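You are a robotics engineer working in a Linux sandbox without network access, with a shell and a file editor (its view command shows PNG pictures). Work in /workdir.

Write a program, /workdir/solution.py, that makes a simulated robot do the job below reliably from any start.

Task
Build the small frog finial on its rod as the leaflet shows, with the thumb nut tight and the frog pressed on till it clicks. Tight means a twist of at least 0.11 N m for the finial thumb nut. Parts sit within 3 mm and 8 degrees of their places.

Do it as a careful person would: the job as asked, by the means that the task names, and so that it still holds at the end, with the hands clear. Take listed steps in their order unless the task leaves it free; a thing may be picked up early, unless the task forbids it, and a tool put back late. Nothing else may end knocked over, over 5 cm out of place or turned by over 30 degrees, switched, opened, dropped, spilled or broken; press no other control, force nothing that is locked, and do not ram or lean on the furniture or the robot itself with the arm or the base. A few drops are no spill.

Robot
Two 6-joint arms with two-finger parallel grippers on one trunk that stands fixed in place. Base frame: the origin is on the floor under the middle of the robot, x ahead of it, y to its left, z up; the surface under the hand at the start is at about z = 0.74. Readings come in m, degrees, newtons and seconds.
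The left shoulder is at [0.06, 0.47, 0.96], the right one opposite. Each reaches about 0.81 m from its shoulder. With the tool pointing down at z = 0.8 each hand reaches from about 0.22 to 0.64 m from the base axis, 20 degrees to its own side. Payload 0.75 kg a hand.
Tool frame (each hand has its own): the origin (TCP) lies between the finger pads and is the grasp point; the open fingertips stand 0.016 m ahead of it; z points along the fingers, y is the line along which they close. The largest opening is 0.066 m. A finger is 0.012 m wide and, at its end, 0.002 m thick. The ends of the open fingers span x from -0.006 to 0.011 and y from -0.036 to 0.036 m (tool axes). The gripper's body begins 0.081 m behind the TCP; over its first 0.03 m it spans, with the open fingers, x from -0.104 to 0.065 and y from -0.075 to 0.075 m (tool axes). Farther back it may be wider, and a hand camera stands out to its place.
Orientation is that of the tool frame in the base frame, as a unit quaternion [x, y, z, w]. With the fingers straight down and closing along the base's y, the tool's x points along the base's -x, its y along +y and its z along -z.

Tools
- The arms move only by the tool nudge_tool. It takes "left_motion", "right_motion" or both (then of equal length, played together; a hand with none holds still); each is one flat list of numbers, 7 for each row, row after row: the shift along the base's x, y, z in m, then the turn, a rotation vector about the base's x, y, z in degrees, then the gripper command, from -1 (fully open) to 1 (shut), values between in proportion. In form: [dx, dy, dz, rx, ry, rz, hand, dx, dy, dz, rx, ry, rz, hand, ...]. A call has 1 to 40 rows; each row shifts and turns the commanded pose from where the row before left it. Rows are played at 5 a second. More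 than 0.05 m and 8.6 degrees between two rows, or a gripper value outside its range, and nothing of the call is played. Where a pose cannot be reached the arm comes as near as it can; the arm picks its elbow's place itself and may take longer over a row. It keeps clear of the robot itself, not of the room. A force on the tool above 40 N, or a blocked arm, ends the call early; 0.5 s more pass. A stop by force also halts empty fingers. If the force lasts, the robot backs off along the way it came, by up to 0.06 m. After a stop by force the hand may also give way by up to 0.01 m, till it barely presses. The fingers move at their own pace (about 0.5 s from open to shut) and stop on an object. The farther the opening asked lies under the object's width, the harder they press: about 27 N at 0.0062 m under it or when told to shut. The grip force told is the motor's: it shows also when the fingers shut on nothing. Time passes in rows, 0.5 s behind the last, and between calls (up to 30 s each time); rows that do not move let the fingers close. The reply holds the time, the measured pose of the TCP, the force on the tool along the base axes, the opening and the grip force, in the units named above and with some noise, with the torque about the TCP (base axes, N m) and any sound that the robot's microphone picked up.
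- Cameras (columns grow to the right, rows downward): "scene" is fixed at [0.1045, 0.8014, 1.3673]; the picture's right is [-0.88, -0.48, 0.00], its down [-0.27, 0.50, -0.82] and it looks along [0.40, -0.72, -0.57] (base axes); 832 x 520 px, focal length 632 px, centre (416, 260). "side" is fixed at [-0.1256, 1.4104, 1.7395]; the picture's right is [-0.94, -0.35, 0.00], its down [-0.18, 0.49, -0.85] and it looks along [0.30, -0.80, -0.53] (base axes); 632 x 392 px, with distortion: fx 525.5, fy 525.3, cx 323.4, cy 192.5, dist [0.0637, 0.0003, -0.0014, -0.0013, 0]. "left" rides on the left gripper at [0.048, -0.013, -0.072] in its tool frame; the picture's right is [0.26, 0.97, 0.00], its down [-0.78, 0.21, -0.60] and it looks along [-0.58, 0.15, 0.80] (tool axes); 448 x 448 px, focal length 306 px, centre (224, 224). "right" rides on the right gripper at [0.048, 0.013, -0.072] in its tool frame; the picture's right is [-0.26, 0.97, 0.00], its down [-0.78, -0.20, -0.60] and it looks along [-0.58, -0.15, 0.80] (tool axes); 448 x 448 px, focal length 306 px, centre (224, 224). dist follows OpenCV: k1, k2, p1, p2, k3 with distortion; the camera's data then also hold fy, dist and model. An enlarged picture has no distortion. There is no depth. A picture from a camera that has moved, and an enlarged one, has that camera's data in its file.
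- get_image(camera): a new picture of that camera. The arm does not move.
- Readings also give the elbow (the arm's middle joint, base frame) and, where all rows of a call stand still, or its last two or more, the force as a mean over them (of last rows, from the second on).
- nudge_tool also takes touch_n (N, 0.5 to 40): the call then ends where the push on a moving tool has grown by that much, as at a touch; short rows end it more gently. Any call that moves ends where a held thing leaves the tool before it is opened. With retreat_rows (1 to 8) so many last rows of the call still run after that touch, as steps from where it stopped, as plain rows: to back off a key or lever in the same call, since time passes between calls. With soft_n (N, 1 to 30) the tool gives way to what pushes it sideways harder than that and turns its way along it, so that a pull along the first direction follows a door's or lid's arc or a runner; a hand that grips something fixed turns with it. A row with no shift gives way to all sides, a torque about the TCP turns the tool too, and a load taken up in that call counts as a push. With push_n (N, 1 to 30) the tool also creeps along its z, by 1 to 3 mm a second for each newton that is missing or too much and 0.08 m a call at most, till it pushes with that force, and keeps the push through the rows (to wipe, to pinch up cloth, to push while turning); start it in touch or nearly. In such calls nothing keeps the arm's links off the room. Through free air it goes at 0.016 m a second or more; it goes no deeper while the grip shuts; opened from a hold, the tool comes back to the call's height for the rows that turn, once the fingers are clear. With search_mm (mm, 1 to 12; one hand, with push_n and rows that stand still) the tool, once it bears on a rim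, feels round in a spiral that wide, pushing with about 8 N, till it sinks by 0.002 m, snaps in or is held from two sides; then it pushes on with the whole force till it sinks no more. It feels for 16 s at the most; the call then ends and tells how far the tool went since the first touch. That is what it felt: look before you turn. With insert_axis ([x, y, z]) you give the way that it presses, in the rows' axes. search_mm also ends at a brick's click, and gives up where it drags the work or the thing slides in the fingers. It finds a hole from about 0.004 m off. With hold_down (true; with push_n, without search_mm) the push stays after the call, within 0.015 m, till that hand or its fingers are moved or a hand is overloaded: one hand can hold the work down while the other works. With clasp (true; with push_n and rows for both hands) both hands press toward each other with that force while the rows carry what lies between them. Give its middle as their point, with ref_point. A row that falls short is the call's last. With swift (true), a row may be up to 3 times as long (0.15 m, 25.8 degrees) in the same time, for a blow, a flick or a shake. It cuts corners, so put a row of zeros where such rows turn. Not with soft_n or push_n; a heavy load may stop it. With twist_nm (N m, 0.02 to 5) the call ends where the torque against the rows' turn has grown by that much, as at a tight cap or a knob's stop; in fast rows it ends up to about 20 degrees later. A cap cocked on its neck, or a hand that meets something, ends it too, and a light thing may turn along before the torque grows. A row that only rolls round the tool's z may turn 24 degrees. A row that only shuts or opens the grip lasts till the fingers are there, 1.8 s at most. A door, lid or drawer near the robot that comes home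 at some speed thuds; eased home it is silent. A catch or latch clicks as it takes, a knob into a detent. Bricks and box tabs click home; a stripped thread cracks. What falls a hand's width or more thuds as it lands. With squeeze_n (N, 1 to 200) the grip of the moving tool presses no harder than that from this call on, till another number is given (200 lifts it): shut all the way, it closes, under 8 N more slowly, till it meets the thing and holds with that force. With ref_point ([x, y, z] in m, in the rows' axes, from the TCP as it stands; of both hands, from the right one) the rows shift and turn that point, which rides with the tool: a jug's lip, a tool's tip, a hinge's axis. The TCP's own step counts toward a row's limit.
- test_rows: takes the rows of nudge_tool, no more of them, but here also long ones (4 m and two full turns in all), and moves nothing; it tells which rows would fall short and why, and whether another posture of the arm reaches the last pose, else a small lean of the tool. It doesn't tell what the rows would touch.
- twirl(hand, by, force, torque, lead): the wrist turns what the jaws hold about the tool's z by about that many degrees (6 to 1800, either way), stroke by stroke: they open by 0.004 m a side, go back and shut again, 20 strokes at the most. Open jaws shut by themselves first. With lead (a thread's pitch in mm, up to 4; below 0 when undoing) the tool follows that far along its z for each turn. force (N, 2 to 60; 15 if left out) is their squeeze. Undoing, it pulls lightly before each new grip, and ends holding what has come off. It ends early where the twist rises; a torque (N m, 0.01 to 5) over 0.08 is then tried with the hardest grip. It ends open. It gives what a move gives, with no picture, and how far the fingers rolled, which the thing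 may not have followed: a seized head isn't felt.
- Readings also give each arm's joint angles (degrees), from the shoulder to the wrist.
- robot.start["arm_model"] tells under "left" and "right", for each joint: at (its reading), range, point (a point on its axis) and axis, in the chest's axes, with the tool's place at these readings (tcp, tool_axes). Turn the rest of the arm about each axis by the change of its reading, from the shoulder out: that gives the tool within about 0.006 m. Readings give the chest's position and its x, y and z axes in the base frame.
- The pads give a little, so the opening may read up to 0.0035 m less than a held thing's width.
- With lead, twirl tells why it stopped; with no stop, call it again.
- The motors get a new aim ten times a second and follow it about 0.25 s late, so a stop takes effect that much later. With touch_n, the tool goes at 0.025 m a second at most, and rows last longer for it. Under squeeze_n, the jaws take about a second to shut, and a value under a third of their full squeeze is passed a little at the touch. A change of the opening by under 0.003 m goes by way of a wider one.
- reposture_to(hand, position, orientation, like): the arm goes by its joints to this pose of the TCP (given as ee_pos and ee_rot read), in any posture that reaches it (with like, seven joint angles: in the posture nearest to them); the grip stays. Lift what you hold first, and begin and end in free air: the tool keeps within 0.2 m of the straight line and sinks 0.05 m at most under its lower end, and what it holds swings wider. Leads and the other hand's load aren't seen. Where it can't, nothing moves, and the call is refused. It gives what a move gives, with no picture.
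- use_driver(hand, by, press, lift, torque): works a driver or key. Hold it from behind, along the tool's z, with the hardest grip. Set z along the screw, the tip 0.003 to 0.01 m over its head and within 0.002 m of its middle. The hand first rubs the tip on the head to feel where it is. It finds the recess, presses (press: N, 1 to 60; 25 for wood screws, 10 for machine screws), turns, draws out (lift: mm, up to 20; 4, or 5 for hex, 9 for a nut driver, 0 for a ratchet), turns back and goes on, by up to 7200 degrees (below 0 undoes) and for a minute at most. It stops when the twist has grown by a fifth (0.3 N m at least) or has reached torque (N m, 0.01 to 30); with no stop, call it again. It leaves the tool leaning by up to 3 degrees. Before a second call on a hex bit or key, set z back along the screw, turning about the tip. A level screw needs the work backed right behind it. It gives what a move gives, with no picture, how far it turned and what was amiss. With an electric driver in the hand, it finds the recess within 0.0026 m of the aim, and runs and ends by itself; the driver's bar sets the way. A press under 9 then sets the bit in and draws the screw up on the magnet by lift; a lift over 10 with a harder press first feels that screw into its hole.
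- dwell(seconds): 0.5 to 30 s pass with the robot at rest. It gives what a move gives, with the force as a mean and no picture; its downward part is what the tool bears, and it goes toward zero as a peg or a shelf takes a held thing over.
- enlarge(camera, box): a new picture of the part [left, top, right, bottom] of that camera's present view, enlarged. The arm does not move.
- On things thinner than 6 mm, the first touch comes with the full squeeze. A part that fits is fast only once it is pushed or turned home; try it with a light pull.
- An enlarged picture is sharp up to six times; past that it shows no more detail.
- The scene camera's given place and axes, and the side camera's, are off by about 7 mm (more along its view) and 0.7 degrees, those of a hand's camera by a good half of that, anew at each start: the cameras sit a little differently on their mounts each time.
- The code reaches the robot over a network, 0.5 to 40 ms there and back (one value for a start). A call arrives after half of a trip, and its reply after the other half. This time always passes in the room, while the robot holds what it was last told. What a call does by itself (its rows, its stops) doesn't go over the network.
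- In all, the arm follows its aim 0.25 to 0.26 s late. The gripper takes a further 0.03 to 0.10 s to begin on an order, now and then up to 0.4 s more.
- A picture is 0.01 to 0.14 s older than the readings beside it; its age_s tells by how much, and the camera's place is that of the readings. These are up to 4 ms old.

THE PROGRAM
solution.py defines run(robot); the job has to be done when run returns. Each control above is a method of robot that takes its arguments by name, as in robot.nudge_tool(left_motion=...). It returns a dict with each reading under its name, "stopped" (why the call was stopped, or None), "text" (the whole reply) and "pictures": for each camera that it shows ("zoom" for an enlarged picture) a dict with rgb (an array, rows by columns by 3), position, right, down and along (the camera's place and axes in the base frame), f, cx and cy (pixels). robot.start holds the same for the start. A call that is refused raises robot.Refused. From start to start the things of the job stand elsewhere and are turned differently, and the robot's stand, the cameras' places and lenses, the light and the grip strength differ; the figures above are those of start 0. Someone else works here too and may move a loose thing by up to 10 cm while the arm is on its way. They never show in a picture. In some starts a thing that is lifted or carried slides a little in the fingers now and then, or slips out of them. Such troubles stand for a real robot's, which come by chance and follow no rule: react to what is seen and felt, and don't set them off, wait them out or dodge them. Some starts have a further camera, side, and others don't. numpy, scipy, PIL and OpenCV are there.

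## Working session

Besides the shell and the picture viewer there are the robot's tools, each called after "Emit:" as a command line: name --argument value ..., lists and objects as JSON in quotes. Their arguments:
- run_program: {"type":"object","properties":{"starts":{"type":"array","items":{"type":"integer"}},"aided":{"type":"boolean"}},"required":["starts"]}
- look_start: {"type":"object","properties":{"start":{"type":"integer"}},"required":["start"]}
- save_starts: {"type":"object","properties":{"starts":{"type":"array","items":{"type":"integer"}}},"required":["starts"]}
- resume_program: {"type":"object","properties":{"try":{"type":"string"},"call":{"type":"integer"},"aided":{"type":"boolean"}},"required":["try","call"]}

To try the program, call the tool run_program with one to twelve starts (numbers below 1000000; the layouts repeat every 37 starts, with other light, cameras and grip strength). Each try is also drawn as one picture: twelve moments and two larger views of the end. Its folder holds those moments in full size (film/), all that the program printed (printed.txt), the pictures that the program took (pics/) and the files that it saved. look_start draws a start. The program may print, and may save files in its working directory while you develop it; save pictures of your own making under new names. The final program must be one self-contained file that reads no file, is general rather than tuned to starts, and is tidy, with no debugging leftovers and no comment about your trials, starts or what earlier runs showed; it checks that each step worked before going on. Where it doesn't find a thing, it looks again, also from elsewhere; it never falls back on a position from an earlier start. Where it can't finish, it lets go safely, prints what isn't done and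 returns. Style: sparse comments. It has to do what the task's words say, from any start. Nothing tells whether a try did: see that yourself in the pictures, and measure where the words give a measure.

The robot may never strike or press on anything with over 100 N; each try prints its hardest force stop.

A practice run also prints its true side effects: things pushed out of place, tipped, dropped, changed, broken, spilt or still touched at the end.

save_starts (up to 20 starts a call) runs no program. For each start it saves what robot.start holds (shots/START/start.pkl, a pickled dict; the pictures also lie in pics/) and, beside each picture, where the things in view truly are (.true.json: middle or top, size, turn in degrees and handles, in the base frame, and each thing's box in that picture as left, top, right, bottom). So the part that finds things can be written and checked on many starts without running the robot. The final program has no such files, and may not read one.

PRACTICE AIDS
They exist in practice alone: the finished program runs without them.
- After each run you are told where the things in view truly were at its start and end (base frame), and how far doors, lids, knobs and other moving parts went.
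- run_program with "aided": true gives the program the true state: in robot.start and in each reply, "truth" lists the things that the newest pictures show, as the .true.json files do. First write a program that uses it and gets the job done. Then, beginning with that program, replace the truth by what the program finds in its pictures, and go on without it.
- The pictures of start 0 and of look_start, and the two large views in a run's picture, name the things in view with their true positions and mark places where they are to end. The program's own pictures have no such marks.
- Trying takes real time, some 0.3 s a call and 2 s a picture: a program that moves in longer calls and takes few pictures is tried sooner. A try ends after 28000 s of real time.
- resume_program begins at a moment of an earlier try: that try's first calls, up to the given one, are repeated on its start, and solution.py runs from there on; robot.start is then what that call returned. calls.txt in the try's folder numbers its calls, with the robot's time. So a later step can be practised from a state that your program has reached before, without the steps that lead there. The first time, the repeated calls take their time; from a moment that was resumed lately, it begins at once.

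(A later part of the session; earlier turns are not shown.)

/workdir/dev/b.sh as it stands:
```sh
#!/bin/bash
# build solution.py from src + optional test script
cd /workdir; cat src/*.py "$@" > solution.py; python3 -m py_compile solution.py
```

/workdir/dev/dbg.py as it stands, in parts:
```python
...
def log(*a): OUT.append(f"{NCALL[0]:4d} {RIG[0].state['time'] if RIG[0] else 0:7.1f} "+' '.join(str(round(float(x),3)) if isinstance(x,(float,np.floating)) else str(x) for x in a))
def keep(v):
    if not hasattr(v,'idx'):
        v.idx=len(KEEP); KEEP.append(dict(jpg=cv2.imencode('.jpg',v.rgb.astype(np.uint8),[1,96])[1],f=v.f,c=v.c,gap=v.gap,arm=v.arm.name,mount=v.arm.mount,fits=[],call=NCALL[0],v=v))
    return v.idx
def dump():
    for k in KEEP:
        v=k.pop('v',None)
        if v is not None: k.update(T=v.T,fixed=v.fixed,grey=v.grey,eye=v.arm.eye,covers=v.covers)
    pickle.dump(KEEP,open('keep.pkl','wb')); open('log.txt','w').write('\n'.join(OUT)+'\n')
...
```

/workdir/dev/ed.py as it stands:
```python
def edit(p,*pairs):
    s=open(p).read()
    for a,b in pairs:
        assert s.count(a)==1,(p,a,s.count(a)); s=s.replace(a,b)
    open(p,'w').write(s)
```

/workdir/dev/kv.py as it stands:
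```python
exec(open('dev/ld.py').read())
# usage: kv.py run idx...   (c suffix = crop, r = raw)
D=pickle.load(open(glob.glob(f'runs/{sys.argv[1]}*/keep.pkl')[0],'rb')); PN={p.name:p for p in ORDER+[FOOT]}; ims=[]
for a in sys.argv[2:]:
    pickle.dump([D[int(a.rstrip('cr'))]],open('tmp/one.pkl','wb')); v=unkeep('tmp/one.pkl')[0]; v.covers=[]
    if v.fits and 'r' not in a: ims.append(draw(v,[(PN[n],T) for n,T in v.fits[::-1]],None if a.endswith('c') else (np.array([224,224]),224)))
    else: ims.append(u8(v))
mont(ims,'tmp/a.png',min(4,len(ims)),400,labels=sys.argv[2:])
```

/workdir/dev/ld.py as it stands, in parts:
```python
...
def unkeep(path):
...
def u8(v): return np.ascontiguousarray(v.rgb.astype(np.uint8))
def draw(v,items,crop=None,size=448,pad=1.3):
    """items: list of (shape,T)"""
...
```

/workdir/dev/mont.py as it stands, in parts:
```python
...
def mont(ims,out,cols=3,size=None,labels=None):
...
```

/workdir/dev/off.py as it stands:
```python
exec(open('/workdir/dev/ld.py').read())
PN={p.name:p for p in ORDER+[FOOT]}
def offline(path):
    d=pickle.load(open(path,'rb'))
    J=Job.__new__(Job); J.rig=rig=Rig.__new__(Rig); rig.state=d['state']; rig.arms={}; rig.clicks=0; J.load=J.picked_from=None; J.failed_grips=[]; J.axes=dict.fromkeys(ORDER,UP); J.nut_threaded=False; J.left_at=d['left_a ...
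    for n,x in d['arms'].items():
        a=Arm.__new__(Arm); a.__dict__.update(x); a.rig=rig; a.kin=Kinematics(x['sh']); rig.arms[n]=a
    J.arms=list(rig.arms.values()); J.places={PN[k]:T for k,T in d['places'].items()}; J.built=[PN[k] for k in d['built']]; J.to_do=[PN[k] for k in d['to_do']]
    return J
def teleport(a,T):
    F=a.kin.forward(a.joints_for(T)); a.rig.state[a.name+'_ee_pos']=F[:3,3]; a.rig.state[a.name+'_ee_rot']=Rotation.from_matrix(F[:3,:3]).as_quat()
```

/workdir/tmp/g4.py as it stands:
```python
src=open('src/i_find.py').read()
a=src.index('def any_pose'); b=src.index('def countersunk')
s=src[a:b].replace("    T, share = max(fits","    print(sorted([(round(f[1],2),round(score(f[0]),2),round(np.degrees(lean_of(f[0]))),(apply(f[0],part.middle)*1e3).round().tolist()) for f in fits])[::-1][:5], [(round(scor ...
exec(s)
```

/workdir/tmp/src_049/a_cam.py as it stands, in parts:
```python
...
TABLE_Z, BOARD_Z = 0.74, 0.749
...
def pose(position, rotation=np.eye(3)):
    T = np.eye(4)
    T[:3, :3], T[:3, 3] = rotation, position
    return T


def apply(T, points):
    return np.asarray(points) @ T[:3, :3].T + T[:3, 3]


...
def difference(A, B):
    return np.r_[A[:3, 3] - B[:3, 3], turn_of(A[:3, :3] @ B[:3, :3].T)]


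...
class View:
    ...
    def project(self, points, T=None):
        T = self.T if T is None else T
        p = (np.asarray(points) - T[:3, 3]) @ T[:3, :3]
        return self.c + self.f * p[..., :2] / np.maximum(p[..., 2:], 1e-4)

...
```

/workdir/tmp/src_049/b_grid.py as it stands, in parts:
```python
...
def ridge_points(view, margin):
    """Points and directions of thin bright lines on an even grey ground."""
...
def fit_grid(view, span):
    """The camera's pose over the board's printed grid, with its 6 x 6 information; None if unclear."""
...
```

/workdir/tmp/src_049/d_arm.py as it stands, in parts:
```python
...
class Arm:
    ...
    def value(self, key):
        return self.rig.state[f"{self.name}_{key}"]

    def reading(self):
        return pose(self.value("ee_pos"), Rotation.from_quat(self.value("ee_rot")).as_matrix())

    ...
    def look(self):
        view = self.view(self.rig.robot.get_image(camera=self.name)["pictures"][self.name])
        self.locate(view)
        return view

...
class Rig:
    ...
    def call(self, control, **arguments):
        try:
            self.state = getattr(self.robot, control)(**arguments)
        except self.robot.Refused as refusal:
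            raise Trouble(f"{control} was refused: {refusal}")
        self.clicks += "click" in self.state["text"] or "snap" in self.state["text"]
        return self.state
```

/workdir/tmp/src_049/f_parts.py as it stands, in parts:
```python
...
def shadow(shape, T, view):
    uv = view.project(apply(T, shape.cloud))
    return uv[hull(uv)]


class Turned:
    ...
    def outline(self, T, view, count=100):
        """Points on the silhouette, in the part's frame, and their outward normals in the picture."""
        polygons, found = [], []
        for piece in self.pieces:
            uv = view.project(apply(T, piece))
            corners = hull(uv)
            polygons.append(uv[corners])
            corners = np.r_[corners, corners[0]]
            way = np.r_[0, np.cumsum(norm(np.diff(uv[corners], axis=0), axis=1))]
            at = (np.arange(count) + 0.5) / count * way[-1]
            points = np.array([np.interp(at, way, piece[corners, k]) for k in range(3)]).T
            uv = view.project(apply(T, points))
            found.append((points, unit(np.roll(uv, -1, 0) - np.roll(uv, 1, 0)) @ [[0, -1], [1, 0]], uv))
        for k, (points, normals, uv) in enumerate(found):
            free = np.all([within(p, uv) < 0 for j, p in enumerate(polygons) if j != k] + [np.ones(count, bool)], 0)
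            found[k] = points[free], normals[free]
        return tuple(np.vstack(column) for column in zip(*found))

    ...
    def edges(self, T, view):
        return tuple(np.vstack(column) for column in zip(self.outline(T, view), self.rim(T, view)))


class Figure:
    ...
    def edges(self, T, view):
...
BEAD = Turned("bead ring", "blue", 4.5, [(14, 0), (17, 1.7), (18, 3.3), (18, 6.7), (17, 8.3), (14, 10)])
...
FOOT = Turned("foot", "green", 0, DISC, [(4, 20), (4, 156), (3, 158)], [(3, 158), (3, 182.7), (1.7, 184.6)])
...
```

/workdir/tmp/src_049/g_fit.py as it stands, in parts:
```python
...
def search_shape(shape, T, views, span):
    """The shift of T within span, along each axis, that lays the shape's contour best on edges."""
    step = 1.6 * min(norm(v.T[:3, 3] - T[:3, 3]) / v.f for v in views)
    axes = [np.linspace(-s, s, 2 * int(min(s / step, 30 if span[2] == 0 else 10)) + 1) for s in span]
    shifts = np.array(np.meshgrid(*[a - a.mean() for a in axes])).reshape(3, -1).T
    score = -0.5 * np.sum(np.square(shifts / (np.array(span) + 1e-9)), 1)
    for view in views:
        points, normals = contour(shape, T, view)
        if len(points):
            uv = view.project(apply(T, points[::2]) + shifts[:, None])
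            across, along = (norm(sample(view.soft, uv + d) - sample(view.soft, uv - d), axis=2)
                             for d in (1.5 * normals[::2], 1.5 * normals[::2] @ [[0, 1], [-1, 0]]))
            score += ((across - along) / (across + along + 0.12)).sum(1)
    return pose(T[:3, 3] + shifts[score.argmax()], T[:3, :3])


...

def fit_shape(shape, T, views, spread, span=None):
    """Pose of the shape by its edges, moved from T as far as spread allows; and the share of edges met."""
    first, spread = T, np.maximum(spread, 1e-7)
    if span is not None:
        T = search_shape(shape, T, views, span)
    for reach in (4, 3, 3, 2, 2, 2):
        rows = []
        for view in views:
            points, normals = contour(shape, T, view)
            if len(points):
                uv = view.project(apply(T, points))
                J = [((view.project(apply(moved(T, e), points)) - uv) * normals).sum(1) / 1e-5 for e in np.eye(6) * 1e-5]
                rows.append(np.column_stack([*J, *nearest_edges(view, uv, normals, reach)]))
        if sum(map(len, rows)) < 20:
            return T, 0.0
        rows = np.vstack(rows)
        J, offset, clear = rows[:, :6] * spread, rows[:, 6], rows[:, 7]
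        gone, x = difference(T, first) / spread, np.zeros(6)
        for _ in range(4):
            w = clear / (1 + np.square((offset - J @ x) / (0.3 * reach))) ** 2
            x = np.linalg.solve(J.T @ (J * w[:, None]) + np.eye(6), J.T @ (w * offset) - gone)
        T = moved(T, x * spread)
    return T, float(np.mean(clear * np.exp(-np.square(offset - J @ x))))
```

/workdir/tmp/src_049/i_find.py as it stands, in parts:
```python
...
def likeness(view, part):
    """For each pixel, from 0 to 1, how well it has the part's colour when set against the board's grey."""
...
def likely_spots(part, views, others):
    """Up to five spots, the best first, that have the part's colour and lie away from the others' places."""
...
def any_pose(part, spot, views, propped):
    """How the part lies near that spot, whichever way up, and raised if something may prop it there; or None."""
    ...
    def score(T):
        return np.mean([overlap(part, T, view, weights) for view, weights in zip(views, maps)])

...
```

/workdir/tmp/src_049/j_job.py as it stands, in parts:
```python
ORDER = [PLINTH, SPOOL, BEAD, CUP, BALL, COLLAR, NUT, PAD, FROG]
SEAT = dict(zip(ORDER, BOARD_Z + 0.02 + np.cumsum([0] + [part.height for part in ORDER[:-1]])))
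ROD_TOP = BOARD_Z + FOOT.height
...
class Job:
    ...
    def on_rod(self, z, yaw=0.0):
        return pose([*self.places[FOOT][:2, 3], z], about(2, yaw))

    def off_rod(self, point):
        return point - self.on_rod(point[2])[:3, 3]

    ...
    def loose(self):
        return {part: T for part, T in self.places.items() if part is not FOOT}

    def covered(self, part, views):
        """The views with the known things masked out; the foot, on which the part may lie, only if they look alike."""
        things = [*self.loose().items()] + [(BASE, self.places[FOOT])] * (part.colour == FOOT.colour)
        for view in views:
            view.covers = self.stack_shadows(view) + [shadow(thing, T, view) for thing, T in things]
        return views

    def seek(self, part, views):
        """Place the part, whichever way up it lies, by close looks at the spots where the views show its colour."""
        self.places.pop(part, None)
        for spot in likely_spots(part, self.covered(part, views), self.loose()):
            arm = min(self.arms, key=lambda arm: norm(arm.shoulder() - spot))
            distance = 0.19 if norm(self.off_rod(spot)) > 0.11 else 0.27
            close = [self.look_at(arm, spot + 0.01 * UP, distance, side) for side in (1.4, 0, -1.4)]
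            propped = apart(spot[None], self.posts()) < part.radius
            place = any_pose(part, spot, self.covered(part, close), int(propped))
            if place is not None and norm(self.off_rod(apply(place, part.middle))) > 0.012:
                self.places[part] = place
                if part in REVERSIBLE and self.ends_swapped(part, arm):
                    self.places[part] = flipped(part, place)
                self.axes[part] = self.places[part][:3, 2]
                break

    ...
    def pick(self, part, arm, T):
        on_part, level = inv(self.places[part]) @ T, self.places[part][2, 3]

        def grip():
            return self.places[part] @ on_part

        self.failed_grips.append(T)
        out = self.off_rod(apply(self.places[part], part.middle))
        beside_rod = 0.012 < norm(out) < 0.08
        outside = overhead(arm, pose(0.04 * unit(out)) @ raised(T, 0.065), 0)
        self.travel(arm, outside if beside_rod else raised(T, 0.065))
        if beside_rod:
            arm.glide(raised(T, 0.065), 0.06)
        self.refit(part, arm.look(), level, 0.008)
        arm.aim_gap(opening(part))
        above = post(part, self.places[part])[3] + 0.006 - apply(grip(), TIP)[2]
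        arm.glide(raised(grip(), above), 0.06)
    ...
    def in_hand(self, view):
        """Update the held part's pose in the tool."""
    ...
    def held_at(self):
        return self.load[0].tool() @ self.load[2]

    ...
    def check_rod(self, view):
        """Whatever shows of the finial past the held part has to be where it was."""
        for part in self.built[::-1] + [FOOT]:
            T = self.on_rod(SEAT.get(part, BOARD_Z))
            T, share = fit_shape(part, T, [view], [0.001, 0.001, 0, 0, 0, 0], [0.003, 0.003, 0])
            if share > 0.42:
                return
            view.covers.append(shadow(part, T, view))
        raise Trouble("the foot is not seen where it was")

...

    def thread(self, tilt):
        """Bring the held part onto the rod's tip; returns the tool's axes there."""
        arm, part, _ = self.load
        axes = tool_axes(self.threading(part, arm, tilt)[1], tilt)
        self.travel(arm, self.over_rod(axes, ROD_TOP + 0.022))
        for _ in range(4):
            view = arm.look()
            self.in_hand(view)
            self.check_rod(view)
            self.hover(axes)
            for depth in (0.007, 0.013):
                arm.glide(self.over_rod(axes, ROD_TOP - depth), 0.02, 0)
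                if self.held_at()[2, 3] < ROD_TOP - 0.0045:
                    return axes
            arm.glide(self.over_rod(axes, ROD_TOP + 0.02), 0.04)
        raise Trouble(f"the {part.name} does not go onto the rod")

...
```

```bash
cd /workdir; grep -n "mount bead" runs/049_start50/log.txt; awk '/mount bead/{f=1} f{print; n++} n>62{exit}' runs/049_start50/log.txt | cut -c1-190
```

```text
63:  59   168.0 mount bead ring
  59   168.0 mount bead ring
  59   168.0 pick bead ring left [-159.9  192.8  764.6]
  60   171.1    fit refit bead ring [25] 0.67 [-0.1 -0.2 -0. ] [-0. -0.  0.] gap 66.0
  61   173.2    fit refit bead ring [26] 0.68 [-0.   0.1  0. ] [-0. -0.  0.] gap 52.2
  66   180.4    fit in_hand bead ring [27] 0.68 [ 0.5  0.2 -0.4] [ 1.8 -1.4 -0.1] gap 34.7
  66   180.4 thread 0.0
  68   186.7    fit in_hand bead ring [28] 0.79 [-0.4 -0.3 -0. ] [-1.6  2.1  0.1] gap 34.7
  68   186.7    fit check_rod waisted spool [28] 0.75 [-3.1  2.3 -0. ] [-0. -0. -0.] gap 34.7
  68   186.7 hover 
  73   192.9    fit in_hand bead ring [29] 0.81 [-0.1 -0.   0.2] [-0.7  0.  -0. ] gap 34.7
  78   198.7    fit in_hand bead ring [30] 0.81 [ 0. -0. -0.] [-0.3 -0.  -0. ] gap 34.7
  79   200.7    push miss [ 0.4 -0.3  5.2] F [ 0.9 -0.1 10.4]
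  80   202.2    push miss [ 1.  -1.   7.1] F [ 1.5 -1.2 10.3]
  80   202.2 slide_down  0.0
  81   203.8    push miss [ 2.6 -1.2  3.7] F [ 4.  -4.4  4.6]
  82   205.7    push miss [ 2.3 -0.2  1.2] F [ 4.6 -3.5  2.1]
  83   207.9    push miss [ 2.9 -0.6  2.4] F [ 5.8 -3.   2.3]
  84   210.0    push miss [ 3.5 -1.   3.5] F [ 5.7 -4.7  3. ]
  84   210.0 let_go 0.9486
  86   213.9 rise_on_rod bead ring
  86   213.9 seen_on_rod bead ring
  87   216.8    fit refit foot [31] 0.83 [-3.8  3.1 -0. ] [ 0. -0. -0.] gap 65.6
  87   216.8    fit seen_on_rod bead ring [31] 0.27 [ 0.  -0.   7.5] [-0. -0.  0.] gap 65.6
  89   226.0    fit refit foot [32] 0.84 [ 0.   0.2 -0. ] [-0. -0.  0.] gap 66.0
  89   226.0    fit seen_on_rod bead ring [32] 0.32 [-0.   0.  -3.1] [-0.  0.  0.] gap 66.0
  89   226.0 TROUBLE in rise_on_rod the bead ring is not seen on the rod
  89   226.0 recover bead ring 
  89   226.0 withdraw left
  91   228.3 withdraw right
 108   293.9 take_stock  
 108   293.9    option foot 0.81 [-100.9   -6.1] 0
 108   293.9    option bead ring 0.14 [ -68.4 -108.6] 0
 108   293.9    option flared cup 0.74 [-114.6 -316.7] 0
 108   293.9    option finial ball 0.8 [-34.7 229.1] 0
 108   293.9    option neck collar 0.88 [-146.7 -252.7] 0
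 108   293.9    option thumb nut 0.9 [140.1  -0.9] 0
 108   293.9    option lily pad 0.87 [-65.9 116.2] 0
 108   293.9    option frog 0.87 [ 78. -59.] 106
 108   293.9 seen_on_rod bead ring
 109   314.0    fit refit foot [45] 0.83 [ 0.2 -0.3 -0. ] [-0. -0.  0.] gap 66.0
 109   314.0    fit seen_on_rod bead ring [45] 0.32 [ 0.1 -0.  -3. ] [-0.  0. -0.] gap 66.0
 111   323.2    fit refit foot [46] 0.83 [-0.  -0.2 -0. ] [0. 0. 0.] gap 65.6
 111   323.2    fit seen_on_rod bead ring [46] 0.43 [ 0.   0.2 -9.1] [-0. -0. -0.] gap 65.6
 111   323.2 seek bead ring 
 114   337.6    option bead ring 0.1 [ -72.9 -109.1] 0
 114   337.6    any_pose bead ring 0 [ -80. -120.  749.] [47, 48, 49] None [(0.17, 130), (0.17, 50), (0.09, 0), (0.08, 132)]
 115   347.4    fit refit foot [50] 0.84 [ 0.   0.1 -0. ] [ 0.  0. -0.] gap 65.6
 115   347.4 rise_on_rod bead ring
 115   347.4 seen_on_rod bead ring
 116   348.6    fit refit foot [51] 0.83 [ 0. -0. -0.] [0. 0. 0.] gap 65.6
 116   348.6    fit seen_on_rod bead ring [51] 0.41 [-0.   0.1 -9.2] [-0.  0. -0.] gap 65.6
 118   357.8    fit refit foot [52] 0.84 [ 0.   0.1 -0. ] [-0. -0. -0.] gap 66.0
 118   357.8    fit seen_on_rod bead ring [52] 0.32 [-0.1  0.1 -2.8] [-0.  0.  0.] gap 66.0
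 118   357.8 TROUBLE in rise_on_rod the bead ring is not seen on the rod
 118   357.8 recover bead ring 
 118   357.8 withdraw left
 120   360.1 withdraw right
 137   416.1 take_stock  
 137   416.1    option foot 0.76 [-100.6   -6.4] 0
 137   416.1    option flared cup 0.73 [-114.5 -317. ] 0
 137   416.1    option finial ball 0.79 [-34.7 229.6] 0
 137   416.1    option neck collar 0.38 [137.8   2. ] 0
 137   416.1    option neck collar 0.35 [-74.6 -34.4] 0
```

```bash
cd /workdir && sed -n 1,63p runs/049_start50/log.txt | cut -c1-170; python3 dev/kv.py 049_start50 24 28 30 31 32 46 2>&1 | tail -3
```

```text
  14    59.9 take_stock  
  14    59.9    option foot 0.86 [-100.8   -6.3] 0
  14    59.9    option plinth disc 0.88 [-141.7 -109.7] 0
  14    59.9    option waisted spool 0.85 [ 97.4 285.9] 0
  14    59.9    option bead ring 0.77 [-162.5  194.3] 0
  14    59.9    option flared cup 0.73 [-114.8 -316.7] 0
  14    59.9    option finial ball 0.77 [-34.8 229.2] 0
  14    59.9    option neck collar 0.87 [-146.9 -252.7] 0
  14    59.9    option thumb nut 0.9 [139.9  -0.7] 0
  14    59.9    option lily pad 0.79 [-65.8 116.2] 0
  14    59.9    option frog 0.86 [ 77.9 -59. ] 106
  16    78.3    fit refit foot [12] 0.84 [ 0.2 -0.5 -0. ] [ 0.  0. -0.] gap 66.3
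  16    78.3 mount plinth disc
  16    78.3 pick plinth disc left [-140.9 -112.6  764.6]
  18    85.8    fit refit plinth disc [13] 0.83 [ 0.1 -0.  -0. ] [0. 0. 0.] gap 66.3
  19    87.9    fit refit plinth disc [14] 0.84 [ 0.  0. -0.] [-0.  0. -0.] gap 66.3
  26    97.7    fit in_hand plinth disc [15] 0.79 [ 0.   0.2 -0.1] [-0.4 -0.1 -0. ] gap 56.0
  26    97.7 thread 0.0
  28   103.3    fit in_hand plinth disc [16] 0.87 [-0.  0.  0.] [-0.   0.1 -0.1] gap 56.0
  28   103.3    fit check_rod foot [16] 0.77 [ 0.3 -0.4 -0. ] [ 0.  0. -0.] gap 56.0
  28   103.3 hover 
  32   109.1    fit in_hand plinth disc [17] 0.89 [0. 0. 0.] [ 0.1 -0.1 -0. ] gap 56.0
  33   111.2    push miss [ 1.2 -0.3  2.8] F [ 0.4 -1.4  1.3]
  34   112.7    push miss [ 0.8 -0.7  2.1] F [ 1.3 -1.1  1. ]
  34   112.7 slide_down  0.0
  35   114.1    push miss [ 1.  -0.6  2.6] F [ 0.8 -0.1  0.8]
  36   115.8    push miss [ 0.6 -0.3  2.6] F [-0.1 -0.4  1.5]
  37   118.0    push miss [ 0.4 -0.1  3. ] F [ 0.7 -1.   1.6]
  38   120.1    push miss [ 0.2 -0.1  3.1] F [ 0.8 -0.5  1.1]
  38   120.1 let_go 0.9486
  40   123.8 rise_on_rod plinth disc
  40   123.8 seen_on_rod plinth disc
  41   126.9    fit refit foot [18] 0.84 [ 0.  0. -0.] [0. 0. 0.] gap 66.2
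  41   126.9    fit seen_on_rod plinth disc [18] 0.7 [ 0.  -0.2  0.7] [ 0.  0. -0.] gap 66.2
  41   126.9   -> seen_on_rod [-100.6   -7.   769.7]
  41   126.9   -> rise_on_rod 0.0007
  41   126.9 mount waisted spool
  41   126.9 pick waisted spool left [100.4 285.6 785.5]
  42   132.0    nofix 19
  42   132.0    fit refit waisted spool [19] 0.84 [-0.2  0.5 -0.4] [ 0. -0.  0.] gap 66.2
  43   133.9    nofix 20
  43   133.9    fit refit waisted spool [20] 0.84 [ 0.2 -0.3 -0.7] [ 0. -0. -0.] gap 62.1
  47   140.4    nofix 21
  47   140.4    fit in_hand waisted spool [21] 0.83 [-0.2  0.3  0.3] [0.2 0.2 0. ] gap 43.1
  47   140.4 thread 0.0
  50   148.4    fit in_hand waisted spool [22] 0.85 [ 0.1  0.  -0. ] [ 0.  -0.1  0. ] gap 43.1
  50   148.4    fit check_rod plinth disc [22] 0.84 [ 0.3 -0.6 -0. ] [-0. -0.  0.] gap 43.1
  50   148.4 hover 
  51   150.4    fit in_hand waisted spool [23] 0.87 [ 0. -0.  0.] [-0.  -0.1  0. ] gap 43.1
  52   152.4    push miss [ 0.3 -0.5  0.8] F [ 0.7 -0.2  1.1]
  52   152.4 slide_down  0.0
  53   154.0    push miss [-0.  -0.5  1.8] F [ 0.7 -1.   1.8]
  54   155.7    push miss [ 0.4 -0.7  0.5] F [ 1.3 -0.6  1. ]
  55   157.7    push miss [-0.5 -0.1  1.3] F [ 0.6 -1.   1.3]
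  56   160.7    push miss [-0.6 -0.3  0.7] F [ 0.8 -1.6  0.5]
  56   160.7 let_go 0.9486
  58   165.0 rise_on_rod waisted spool
  58   165.0 seen_on_rod waisted spool
  59   168.0    fit refit foot [24] 0.66 [ 3.6 -2.9  0. ] [ 0. -0.  0.] gap 66.0
  59   168.0    fit seen_on_rod waisted spool [24] 0.73 [-0.4  0.3 -5.1] [ 0. -0.  0.] gap 66.0
  59   168.0   -> seen_on_rod [-97.3  -9.4 775.9]
  59   168.0   -> rise_on_rod -0.0051
  59   168.0 mount bead ring
```

View /workdir/tmp/a.png

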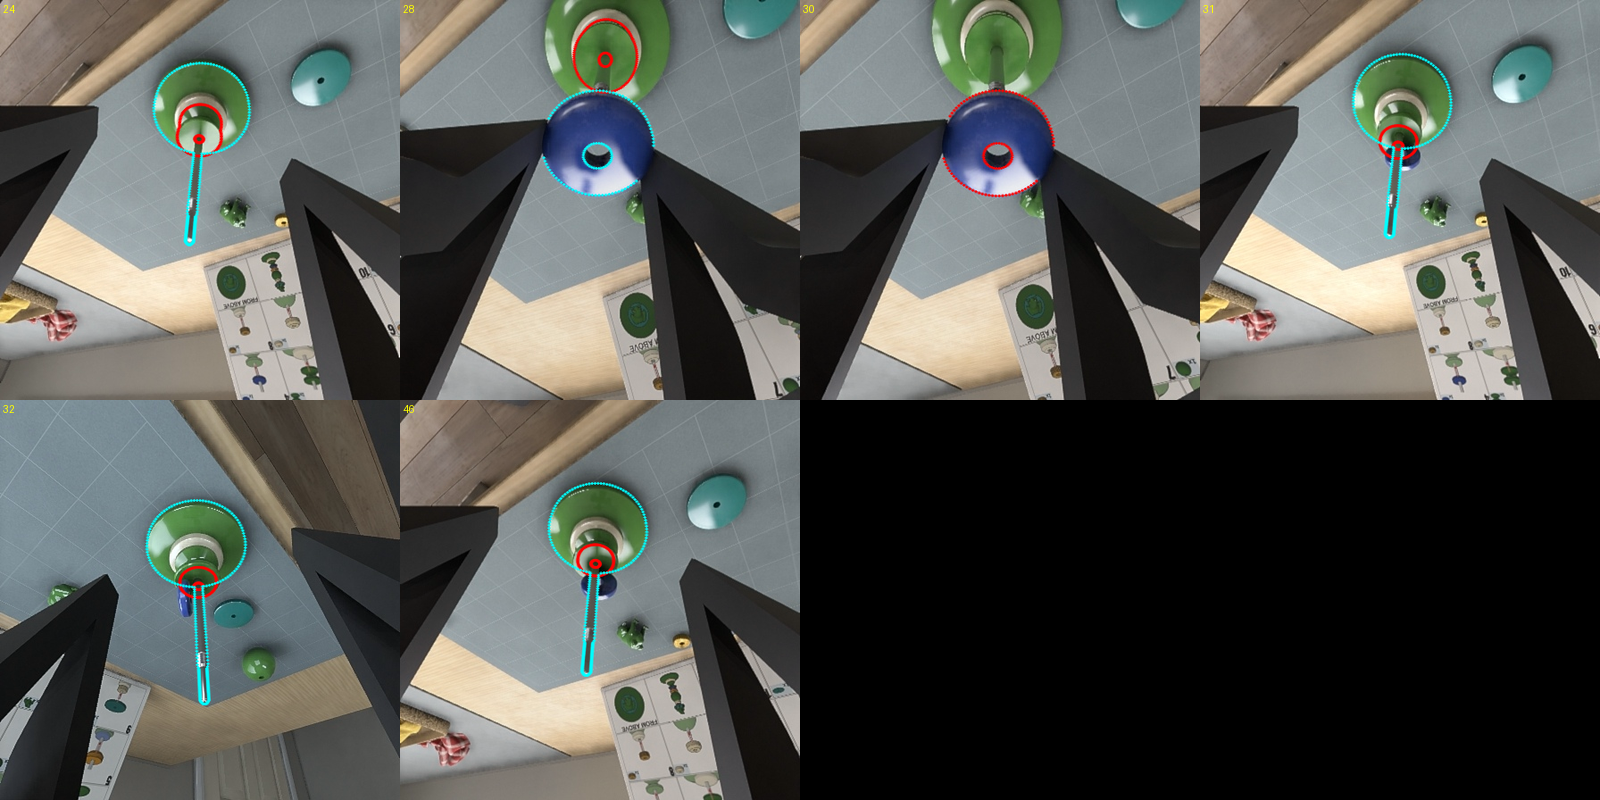

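```bash
cd /workdir && cat > tmp/h1.py <<'E'
exec(open('dev/off.py').read())
D=pickle.load(open('runs/049_start50/keep.pkl','rb')); pickle.dump([D[k] for k in (18,22,23,24,25,31,46)],open('tmp/one.pkl','wb')); V=unkeep('tmp/one.pkl')
ims=[]
for v in V:
    v.covers=[]
    for span in (1.5,4.5):
        r=fit_grid(v,span); print(v.fixed,span,None if r is None else (difference(r[0],v.T)*[1e3,1e3,1e3,57,57,57], np.sqrt(np.diag(inv(r[1])))*[1e3,1e3,1e3,57,57,57]))
    im=cv2.resize(u8(v),None,fx=2,fy=2); uv,al=ridge_points(v,0)
    for p in uv: cv2.circle(im,tuple(int(x*2) for x in p),1,(255,255,0),-1)
    g=np.array([(x,y,BOARD_Z) for x in np.arange(-.15,.16,.05) for y in np.arange(-.325,.33,.05)])
    for p in v.project(g): cv2.circle(im,tuple(int(np.clip(x*2,-999,2999)) for x in p),3,(255,0,0),-1)
    ims.append(im)
mont([ims[3],ims[5]],'tmp/a.png',2,800)
E
python3 tmp/h1.py
python3 - <<'E'
import glob,re,numpy as np
for who in ('check_rod','refit foot'):
    R=[]
    for f in glob.glob('/workdir/runs/0[34][0-9]_*/log.txt'):
        for l in open(f):
            m=re.search(r'fit '+who+r'.*\[(\d+)\] ([\d.]+) \[([^\]]*)\]',l)
            if m and float(m[2])>.42: R.append((np.hypot(*map(float,m[3].split()[:2])),float(m[2]),f[14:-8],m[1]))
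    a=np.array([r[0] for r in R]); print(who,len(a),np.percentile(a,[50,90,99])); print([(round(float(r[0]),1),)+r[1:] for r in sorted(R)[::-1][:22]])
E
```

```text
True 1.5 (array([ 0.05, -0.06,  0.12,  0.01,  0.02,  0.  ]), array([0.22, 0.22, 0.23, 0.03, 0.04, 0.02]))
True 4.5 (array([ 0.07, -0.05,  0.13,  0.01,  0.02,  0.  ]), array([0.22, 0.22, 0.23, 0.03, 0.04, 0.02]))
True 1.5 (array([-0.02,  0.03, -0.03, -0.01, -0.  , -0.  ]), array([0.31, 0.25, 0.19, 0.03, 0.05, 0.02]))
True 4.5 (array([-0.02,  0.03, -0.02, -0.01, -0.  , -0.  ]), array([0.31, 0.25, 0.19, 0.03, 0.05, 0.02]))
True 1.5 (array([-0.07, -0.01, -0.04,  0.  , -0.01, -0.  ]), array([0.27, 0.22, 0.17, 0.03, 0.05, 0.02]))
True 4.5 (array([-0.06, -0.01, -0.04,  0.  , -0.01, -0.  ]), array([0.27, 0.22, 0.17, 0.03, 0.05, 0.02]))
True 1.5 (array([ 0.03, -0.02,  0.08,  0.01,  0.01,  0.  ]), array([0.22, 0.22, 0.23, 0.03, 0.04, 0.02]))
True 4.5 (array([ 0.04, -0.02,  0.08,  0.01,  0.01,  0.  ]), array([0.22, 0.22, 0.23, 0.03, 0.04, 0.02]))
True 1.5 (array([-0.  ,  0.  , -0.01, -0.01, -0.01,  0.  ]), array([0.06, 0.08, 0.09, 0.02, 0.02, 0.01]))
True 4.5 (array([-0.  ,  0.  , -0.01, -0.01, -0.01,  0.  ]), array([0.06, 0.08, 0.09, 0.02, 0.02, 0.01]))
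True 1.5 (array([ 0.12,  0.09,  0.05, -0.01,  0.02, -0.01]), array([0.22, 0.22, 0.22, 0.03, 0.04, 0.02]))
True 4.5 (array([ 0.13,  0.1 ,  0.06, -0.01,  0.03, -0.01]), array([0.22, 0.22, 0.22, 0.03, 0.04, 0.02]))
True 1.5 (array([ 0.1 , -0.02,  0.12,  0.  ,  0.03,  0.01]), array([0.19, 0.2 , 0.21, 0.03, 0.04, 0.02]))
True 4.5 (array([ 0.08, -0.01,  0.1 ,  0.  ,  0.02,  0.  ]), array([0.19, 0.19, 0.21, 0.03, 0.04, 0.02]))
check_rod 601 [0.5        0.98488578 1.3892444 ]
[(3.9, 0.75, '049_start50', '28'), (2.4, 0.55, '038_start50', '203'), (1.7, 0.43, '048_start38', '60'), (1.6, 0.71, '048_start40', '116'), (1.5, 0.75, '033_start4', '90'), (1.4, 0.62, '049_start191', '63'), (1.4, 0.54, '046_start23', '31'), (1.3, 0.76, '049_start112', '37'), (1.3, 0.87, '044_start80', '37'), (1.3, 0.76, '034_start7', '52'), (1.3, 0.72, '049_start60', '46'), (1.2, 0.8, '045_start129', '234'), (1.2, 0.53, '049_start191', '56'), (1.2, 0.53, '048_start60', '129'), (1.2, 0.8, '045_start129', '179'), (1.2, 0.81, '045_start129', '221'), (1.2, 0.8, '049_start203', '120'), (1.2, 0.79, '045_start129', '386'), (1.2, 0.76, '037_start16', '77'), (1.2, 0.63, '033_start6', '91'), (1.1, 0.76, '034_start0', '86'), (1.1, 0.54, '037_start18', '132')]
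refit foot 1047 [0.14142136 0.72111026 4.83275315]
[(11.7, 0.56, '047_start61', '143'), (11.2, 0.56, '047_start61', '239'), (9.6, 0.53, '047_start61', '109'), (5.6, 0.51, '047_start61', '157'), (5.6, 0.74, '047_start61', '173'), (5.6, 0.54, '047_start61', '93'), (5.2, 0.75, '047_start61', '110'), (5.1, 0.64, '048_start60', '113'), (5.0, 0.71, '048_start60', '117'), (4.9, 0.83, '049_start50', '31'), (4.9, 0.7, '049_start50', '140'), (4.8, 0.84, '049_start50', '126'), (4.8, 0.69, '049_start50', '157'), (4.7, 0.83, '049_start50', '158'), (4.7, 0.84, '049_start50', '106'), (4.7, 0.66, '038_start50', '155'), (4.6, 0.83, '049_start50', '141'), (4.6, 0.67, '049_start50', '125'), (4.6, 0.66, '049_start50', '24'), (4.6, 0.81, '045_start129', '469'), (4.6, 0.6, '045_start129', '444'), (4.5, 0.83, '049_start50', '88')]
```

View /workdir/tmp/a.png

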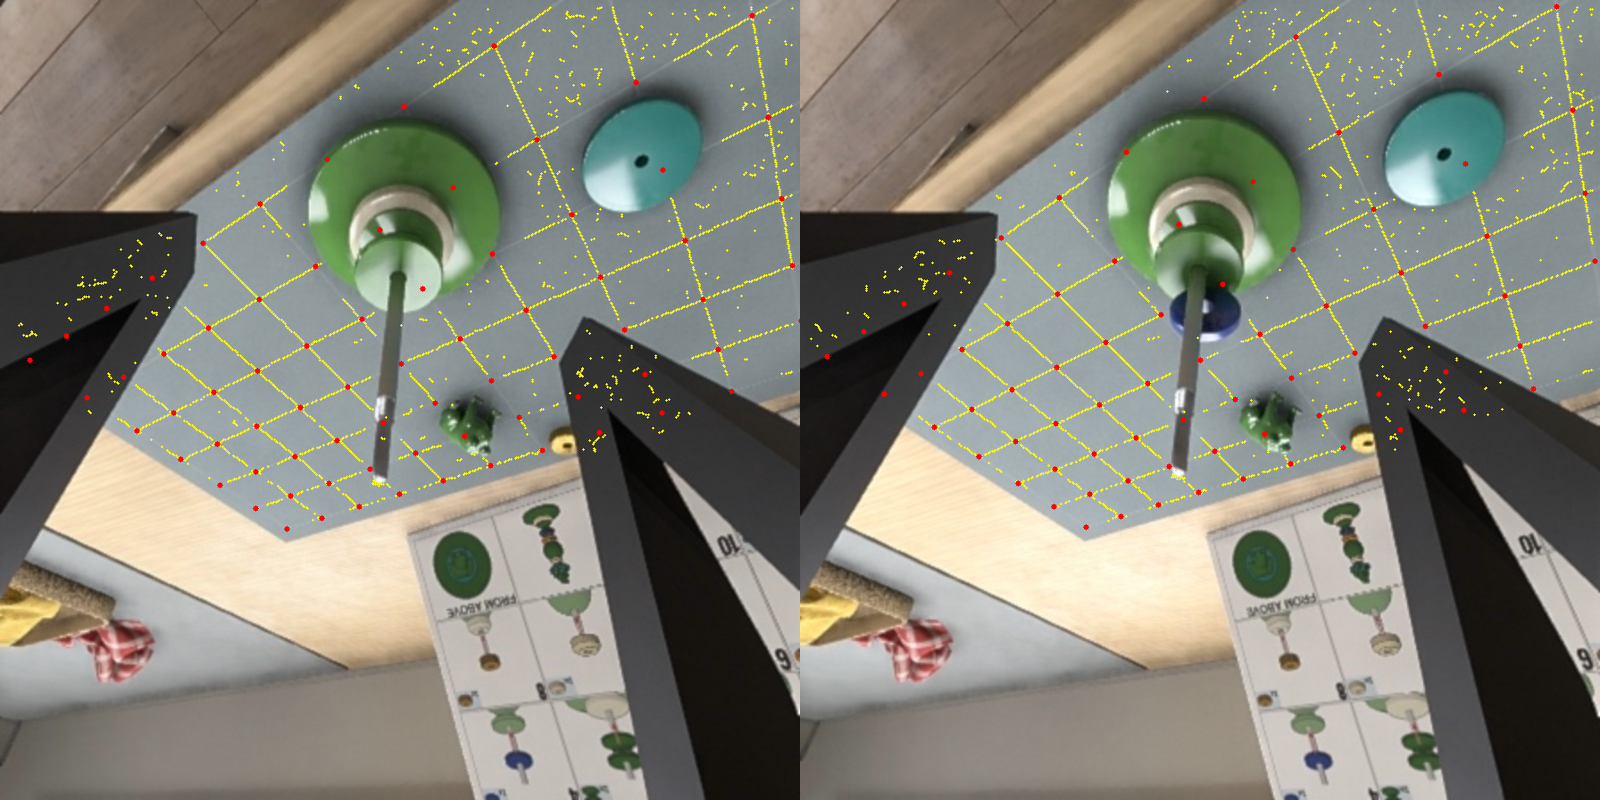

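```bash
cd /workdir && cp src/g_fit.py tmp/g_fit_old.py && python3 - <<'E'
exec(open('dev/ed.py').read())
edit('src/g_fit.py',
('''    """The shift of T within span, along each axis, that lays the shape's contour best on edges."""
''','''    """T shifted within span, along each axis, to lay the shape's contour on edges: the best few, if one view must do."""
'''),
('''    return pose(T[:3, 3] + shifts[score.argmax()], T[:3, :3])
''','''    found = []
    for _ in range(3 if len(views) == 1 else 1):
        found.append(shifts[score.argmax()])
        score[norm(shifts - found[-1], axis=1) < 2 * step] = -np.inf
    return [pose(shift) @ T for shift in found]
'''),
('''def fit_shape(shape, T, views, spread, span=None):
    """Pose of the shape by its edges, moved from T as far as spread allows; and the share of edges met."""
    first, spread = T, np.maximum(spread, 1e-7)
    if span is not None:
        T = search_shape(shape, T, views, span)
    for reach''','''def refine(shape, T, views, first, spread):
    for reach'''),
('''    return T, float(np.mean(clear * np.exp(-np.square(offset - J @ x))))
''','''    return T, float(np.mean(clear * np.exp(-np.square(offset - J @ x))))


def fit_shape(shape, T, views, spread, span=None):
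    """Pose of the shape by its edges, moved from T as far as spread allows; and the share of edges met."""
    starts = [T] if span is None else search_shape(shape, T, views, span) + [T] * (len(views) == 1)
    return max((refine(shape, start, views, T, np.maximum(spread, 1e-7)) for start in starts), key=lambda fit: fit[1])
'''))
E
cat > tmp/h2.py <<'E'
exec(open('dev/off.py').read())
import re,time
old=dict(globals()); exec(open('tmp/g_fit_old.py').read(),old)
rng=np.random.default_rng(0); rows=[]; tt=np.zeros(2)
for f in sorted(glob.glob('runs/04[469]_*/log.txt'))[int(sys.argv[1])::2]:
    D=pickle.load(open(f[:-7]+'keep.pkl','rb')); built=[]; cur=0
    for l in open(f):
        w=l.split()
        if w[2:3]==['mount']: cur=[p.name for p in ORDER].index(' '.join(w[3:]))
        if w[2:3]==['rise_on_rod']: built=ORDER[:cur+1]
        if w[2:3]==['recover']: built=ORDER[:cur]
        m=re.search(r'fit refit foot \[(\d+)\]',l)
        if not m: continue
        d=D[int(m[1])]; pickle.dump([d],open(f'tmp/one{sys.argv[1]}.pkl','wb')); v=unkeep(f'tmp/one{sys.argv[1]}.pkl')[0]; R=[T for n,T in d['fits'] if n=='foot'][0]
        res=[]
        for k in range(3):
            T=pose(np.r_[rng.normal(0,.0025,2)*(k>0),0])@R; v.covers=[shadow(p,pose([*T[:2,3],SEAT[p]]),v) for p in built]
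            for j,fn in enumerate((old['fit_shape'],fit_shape)):
                t=time.time(); res.append(fn(FOOT,T,[v],[.008,.008,0,0,0,0],[.008,.008,0])); tt[j]+=time.time()-t
        B=max(res,key=lambda r:r[1])[0]; e=np.array([norm((r[0]-B)[:2,3])*1e3 for r in res]).reshape(3,2); rows.append(e)
        if e[:,1].max()>1: print(f[5:-8],m[1],len(built),e.T.round(1).tolist(),[round(r[1],2) for r in res])
a=np.vstack(rows); print(len(a),'bad>1mm old,new',(a>1).sum(0),'time',tt/len(a))
E
python3 tmp/h2.py 0 > tmp/o0.txt 2>&1 & python3 tmp/h2.py 1 > tmp/o1.txt 2>&1; wait; cat tmp/o0.txt tmp/o1.txt
```

```text
588 bad>1mm old,new [29  0] time [0.03 0.09]
049_start60 61 7 [[4.7, 0.0, 4.0], [0.1, 0.0, 4.0]] [0.55, 0.63, 0.62, 0.63, 0.43, 0.43]
429 bad>1mm old,new [18  1] time [0.03 0.1 ]
```

```bash
cd /workdir && python3 - <<'E'
exec(open('dev/ed.py').read())
edit('src/j_job.py',
('''            T, share = fit_shape(part, T, [view], [0.001, 0.001, 0, 0, 0, 0], [0.003, 0.003, 0])
            if share > 0.42:
                return
''','''            T, share = fit_shape(part, T, [view], [0.001, 0.001, 0, 0, 0, 0], [0.003, 0.003, 0])
            if share > 0.42 and norm(self.off_rod(T[:3, 3])) < 0.0022:
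                return
'''),
('''                if self.held_at()[2, 3] < ROD_TOP - 0.0045:
                    return axes
''','''                if self.entered():
                    return axes
'''),
('''    def thread(self, tilt):
''','''    def entered(self):
        """Whether the held part has sunk over the rod's tip, first by the hand's height and then by sight."""
        if self.held_at()[2, 3] > ROD_TOP - 0.0045:
            return False
        self.in_hand(self.load[0].look())
        return self.held_at()[2, 3] < ROD_TOP - 0.003 and norm(self.off_rod(self.held_at()[:3, 3])) < 0.003

    def thread(self, tilt):
'''),
('''        for spot in likely_spots(part, self.covered(part, views), self.loose()):
''','''        stack_top = self.on_rod(SEAT[ORDER[len(self.built)]])[:3, 3]
        for spot in likely_spots(part, self.covered(part, views), self.loose()) + [stack_top]:
'''),
('''            if place is not None and norm(self.off_rod(apply(place, part.middle))) > 0.012:
''','''            if place is not None and norm(self.off_rod(apply(place, part.middle))) > 0.007:
'''),
('beside_rod = 0.012 < norm(out) < 0.08','beside_rod = 0.007 < norm(out) < 0.08'))
E
cat dev/r.sh; grep -n " 22[0-9]\.[0-9]" runs/049_start50/calls.txt | head; head -3 runs/049_start50/calls.txt; ls runs/049_start50
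```

```text
#!/bin/bash
# build a resume test: r.sh ckpt.pkl [extra]
cd /workdir; python3 - "$1" <<'P' > tmp/ck.py
import sys,base64,pickle
b=open(sys.argv[1],'rb').read(); print('CK=pickle.loads(base64.b64decode(%r))'%base64.b64encode(b)); print('resume at call',pickle.loads(b)['n'],file=sys.stderr)
P
dev/b.sh dev/dbg.py tmp/ck.py "${@:2}"
120:120 220.6 s nudge_tool
121:121 226.0 s nudge_tool
122:122 226.0 s get_image
123:123 227.3 s nudge_tool
124:124 228.3 s nudge_tool
125:125 229.4 s nudge_tool
1 4.4 s nudge_tool
2 6.4 s nudge_tool
3 6.5 s get_image
calls.txt
film
film.png
keep.pkl
log.txt
mount_disc.pkl
mount_ring.pkl
mount_spool.pkl
pics
printed.txt
solution.py
```

```bash
cd /workdir && cat > tmp/t27.py <<'E'
_restore=restore
def restore(robot,d):
    J=_restore(robot,d)
    J.rig.call('dwell',seconds=0.5)
    for a in J.arms:
        a.command=a.reading(); a.way=np.zeros(6); a.grip=-1.0
        J.rig.call("reposture_to", hand=a.name, position=a.value("ee_pos"), orientation=a.value("ee_rot"), like=a.value("joint angles"))
    J.places.pop(BEAD); J.places[FOOT][:2,3]=[-.1008,-.0063]
    return J
E
dev/r.sh runs/049_start50/mount_ring.pkl tmp/t27.py
```

```text
resume at call 59
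```

Emit:
resume_program --try "049_start50" --call 122

```text
start 50: the program ran to its end; ended at 1377 s after 430 calls; force stops 0; side effects: none; picture: runs/050_start50/film.png
truly, at the start (base frame, m): weighted finial foot middle [0.359, 0.123, 0.841], turned 179.0 degrees; plinth disc middle [0.317, 0.021, 0.755], turned -103.0 degrees; waisted spool middle [0.56, 0.414, 0.764], turned 65.0 degrees; bead ring middle [0.299, 0.325, 0.754], turned 138.0 degrees; flared cup middle [0.342, -0.186, 0.757], turned -101.0 degrees; finial ball middle [0.427, 0.359, 0.774], turned 28.0 degrees; neck collar middle [0.31, -0.122, 0.756], turned 54.0 degrees; lily pad middle [0.395, 0.246, 0.753], turned -56.0 degrees; finial thumb nut middle [0.6, 0.127, 0.754], turned -4.0 degrees; little frog middle [0.537, 0.07, 0.768], turned -166.0 degrees; finial project board middle [0.46, 0.129, 0.744], turned -91.0 degrees
truly, at the end (base frame, m): weighted finial foot middle [0.359, 0.124, 0.841], turned 179.0 degrees; plinth disc middle [0.359, 0.123, 0.775], turned -77.0 degrees; waisted spool middle [0.359, 0.123, 0.796], turned 21.0 degrees; bead ring middle [0.372, 0.12, 0.828], turned 51.0 degrees; flared cup middle [0.342, -0.186, 0.757], turned -101.0 degrees; finial ball middle [0.427, 0.359, 0.774], turned 28.0 degrees; neck collar middle [0.31, -0.122, 0.756], turned 54.0 degrees; lily pad middle [0.395, 0.246, 0.753], turned -56.0 degrees; finial thumb nut middle [0.6, 0.127, 0.754], turned -4.0 degrees; little frog middle [0.537, 0.07, 0.768], turned -166.0 degrees
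Attempt 1 with the bead ring: the bead ring is not seen on the rod.
Attempt 2 with the bead ring: the bead ring is not seen on the rod.
Attempt 3 with the bead ring: the bead ring is not seen on the rod.
Attempt 4 with the bead ring: the bead ring is not seen on the rod.
Attempt 5 with the bead ring: the bead ring is not seen on the rod.
Attempt 6 with the bead ring: the bead ring is not seen on the rod.
Attempt 7 with the bead ring: the bead ring is not seen on the rod.
Attempt 8 with the bead ring: the bead ring is not seen on the rod.
Attempt 9 with the bead ring: the bead ring is not seen on the rod.
Gave up: the bead ring could not be fitted.
Not done: bead ring, flared cup, finial ball, neck collar, thumb nut, lily pad, frog.
calls 315 time 1376.9 cpu 244 real 1072
```

```bash
cd /workdir; grep "any_pose" runs/050_start50/log.txt | cut -c1-220 | head -12
```

```text
  90   350.4    any_pose bead ring 0 [ -80. -120.  749.] [16, 17, 18] None [(0.13, 130), (0.13, 50), (0.08, 0), (0.07, 131)]
  93   372.2    any_pose bead ring 1 [-100.7   -6.6  811. ] [19, 20, 21] None [(0.49, 101), (0.49, 80), (0.4, 80), (0.39, 101)]
 122   502.8    any_pose bead ring 1 [-100.8   -6.6  811. ] [39, 40, 41] None [(0.55, 100), (0.55, 80), (0.53, 99), (0.53, 81)]
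 151   634.4    any_pose bead ring 0 [ -80. -120.  749.] [59, 60, 61] None [(0.15, 128), (0.15, 52), (0.1, 131), (0.1, 49)]
 154   654.5    any_pose bead ring 1 [-100.7   -6.5  811. ] [62, 63, 64] None [(0.46, 88), (0.45, 91), (0.42, 119), (0.4, 121)]
 183   784.7    any_pose bead ring 1 [-100.7   -6.6  811. ] [82, 83, 84] None [(0.4, 110), (0.4, 69), (0.37, 99), (0.36, 81)]
 212   915.0    any_pose bead ring 0 [ -80. -120.  749.] [102, 103, 104] None [(0.11, 125), (0.11, 56), (0.09, 0), (0.08, 54)]
 215   935.2    any_pose bead ring 1 [-100.8   -6.5  811. ] [105, 106, 107] None [(0.0, 180), (0.0, 160), (0.0, 159), (0.0, 155)]
 244  1061.8    any_pose bead ring 1 [-100.8   -6.6  811. ] [125, 126, 127] None [(0.56, 70), (0.55, 80), (0.54, 100), (0.49, 104)]
 273  1191.6    any_pose bead ring 0 [ -80. -120.  749.] [145, 146, 147] None [(0.12, 131), (0.12, 49), (0.08, 0), (0.07, 128)]
 276  1212.3    any_pose bead ring 1 [-100.8   -6.6  811. ] [148, 149, 150] None [(0.57, 101), (0.55, 80), (0.52, 90), (0.5, 80)]
 305  1341.4    any_pose bead ring 1 [-100.8   -6.6  811. ] [168, 169, 170] None [(0.51, 38), (0.5, 145), (0.47, 143), (0.47, 39)]
```

```bash
cd /workdir && cat > tmp/g5.py <<'E'
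exec(open('dev/off.py').read())
if len(sys.argv)>1: exec(open(sys.argv[1]).read())
ims=[]
for idx in ([19,20,21],[62,63,64],[125,126,127]):
    D=pickle.load(open('runs/050_start50/keep.pkl','rb')); pickle.dump([D[k] for k in idx],open('tmp/one.pkl','wb')); V=unkeep('tmp/one.pkl')
    T=any_pose(BEAD,np.array([-.1007,-.0066,.811]),V,1); print(None if T is None else apply(T,BEAD.middle)*1e3)
    for v in V:
        l=likeness(v,BEAD); im=u8(v)
        if T is not None: im=draw(v,[(BEAD,T)],(np.array([224,170]),112))
        ims.append(im)
mont(ims,'tmp/a.png',3,330)
E
python3 tmp/g5.py tmp/g4.py | sed 's/np.float64//g' | cut -c1-450
```

```text
[(0.54, (0.01), 52, [-97.0, -2.0, 816.0]), (0.53, (-0.02), 120, [-97.0, -1.0, 817.0]), (0.52, (-0.01), 62, [-97.0, -2.0, 816.0]), (0.45, (0.02), 131, [-97.0, -1.0, 816.0]), (0.41, (0.08), 62, [-90.0, -5.0, 821.0])] [((0.13), 83, [-93.0, -5.0, 819.0]), ((0.13), 97, [-93.0, -5.0, 819.0]), ((0.11), 65, [-93.0, -5.0, 816.0]), ((0.11), 115, [-93.0, -5.0, 816.0]), ((0.11), 64, [-93.0, -4.0, 818.0]), ((0.11), 116, [-93.0, -4.0, 818.0])]
[-96.79  -1.64 815.58]
[(0.52, (-0.04), 105, [-99.0, -3.0, 816.0]), (0.49, (-0.14), 77, [-99.0, -1.0, 817.0]), (0.44, (0.02), 64, [-89.0, -5.0, 819.0]), (0.44, (0.01), 89, [-90.0, -2.0, 820.0]), (0.44, (0.0), 90, [-90.0, -3.0, 820.0])] [((0.11), 79, [-94.0, -3.0, 819.0]), ((0.11), 101, [-94.0, -3.0, 819.0]), ((0.11), 80, [-94.0, -5.0, 819.0]), ((0.11), 100, [-94.0, -5.0, 819.0]), ((0.08), 76, [-96.0, -5.0, 819.0]), ((0.08), 104, [-96.0, -5.0, 819.0])]
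[-99.08  -3.03 816.45]
[(0.49, (-0.05), 120, [-95.0, -1.0, 814.0]), (0.47, (-0.03), 60, [-96.0, -1.0, 815.0]), (0.42, (0.03), 87, [-91.0, -2.0, 821.0]), (0.41, (0.05), 50, [-96.0, -6.0, 811.0]), (0.41, (0.04), 101, [-94.0, -8.0, 819.0])] [((0.1), 81, [-94.0, -5.0, 818.0]), ((0.1), 99, [-94.0, -5.0, 818.0]), ((0.1), 80, [-95.0, -5.0, 819.0]), ((0.1), 100, [-95.0, -5.0, 819.0]), ((0.11), 84, [-94.0, -4.0, 820.0]), ((0.11), 96, [-94.0, -4.0, 820.0])]
[-95.91  -5.77 811.46]
```

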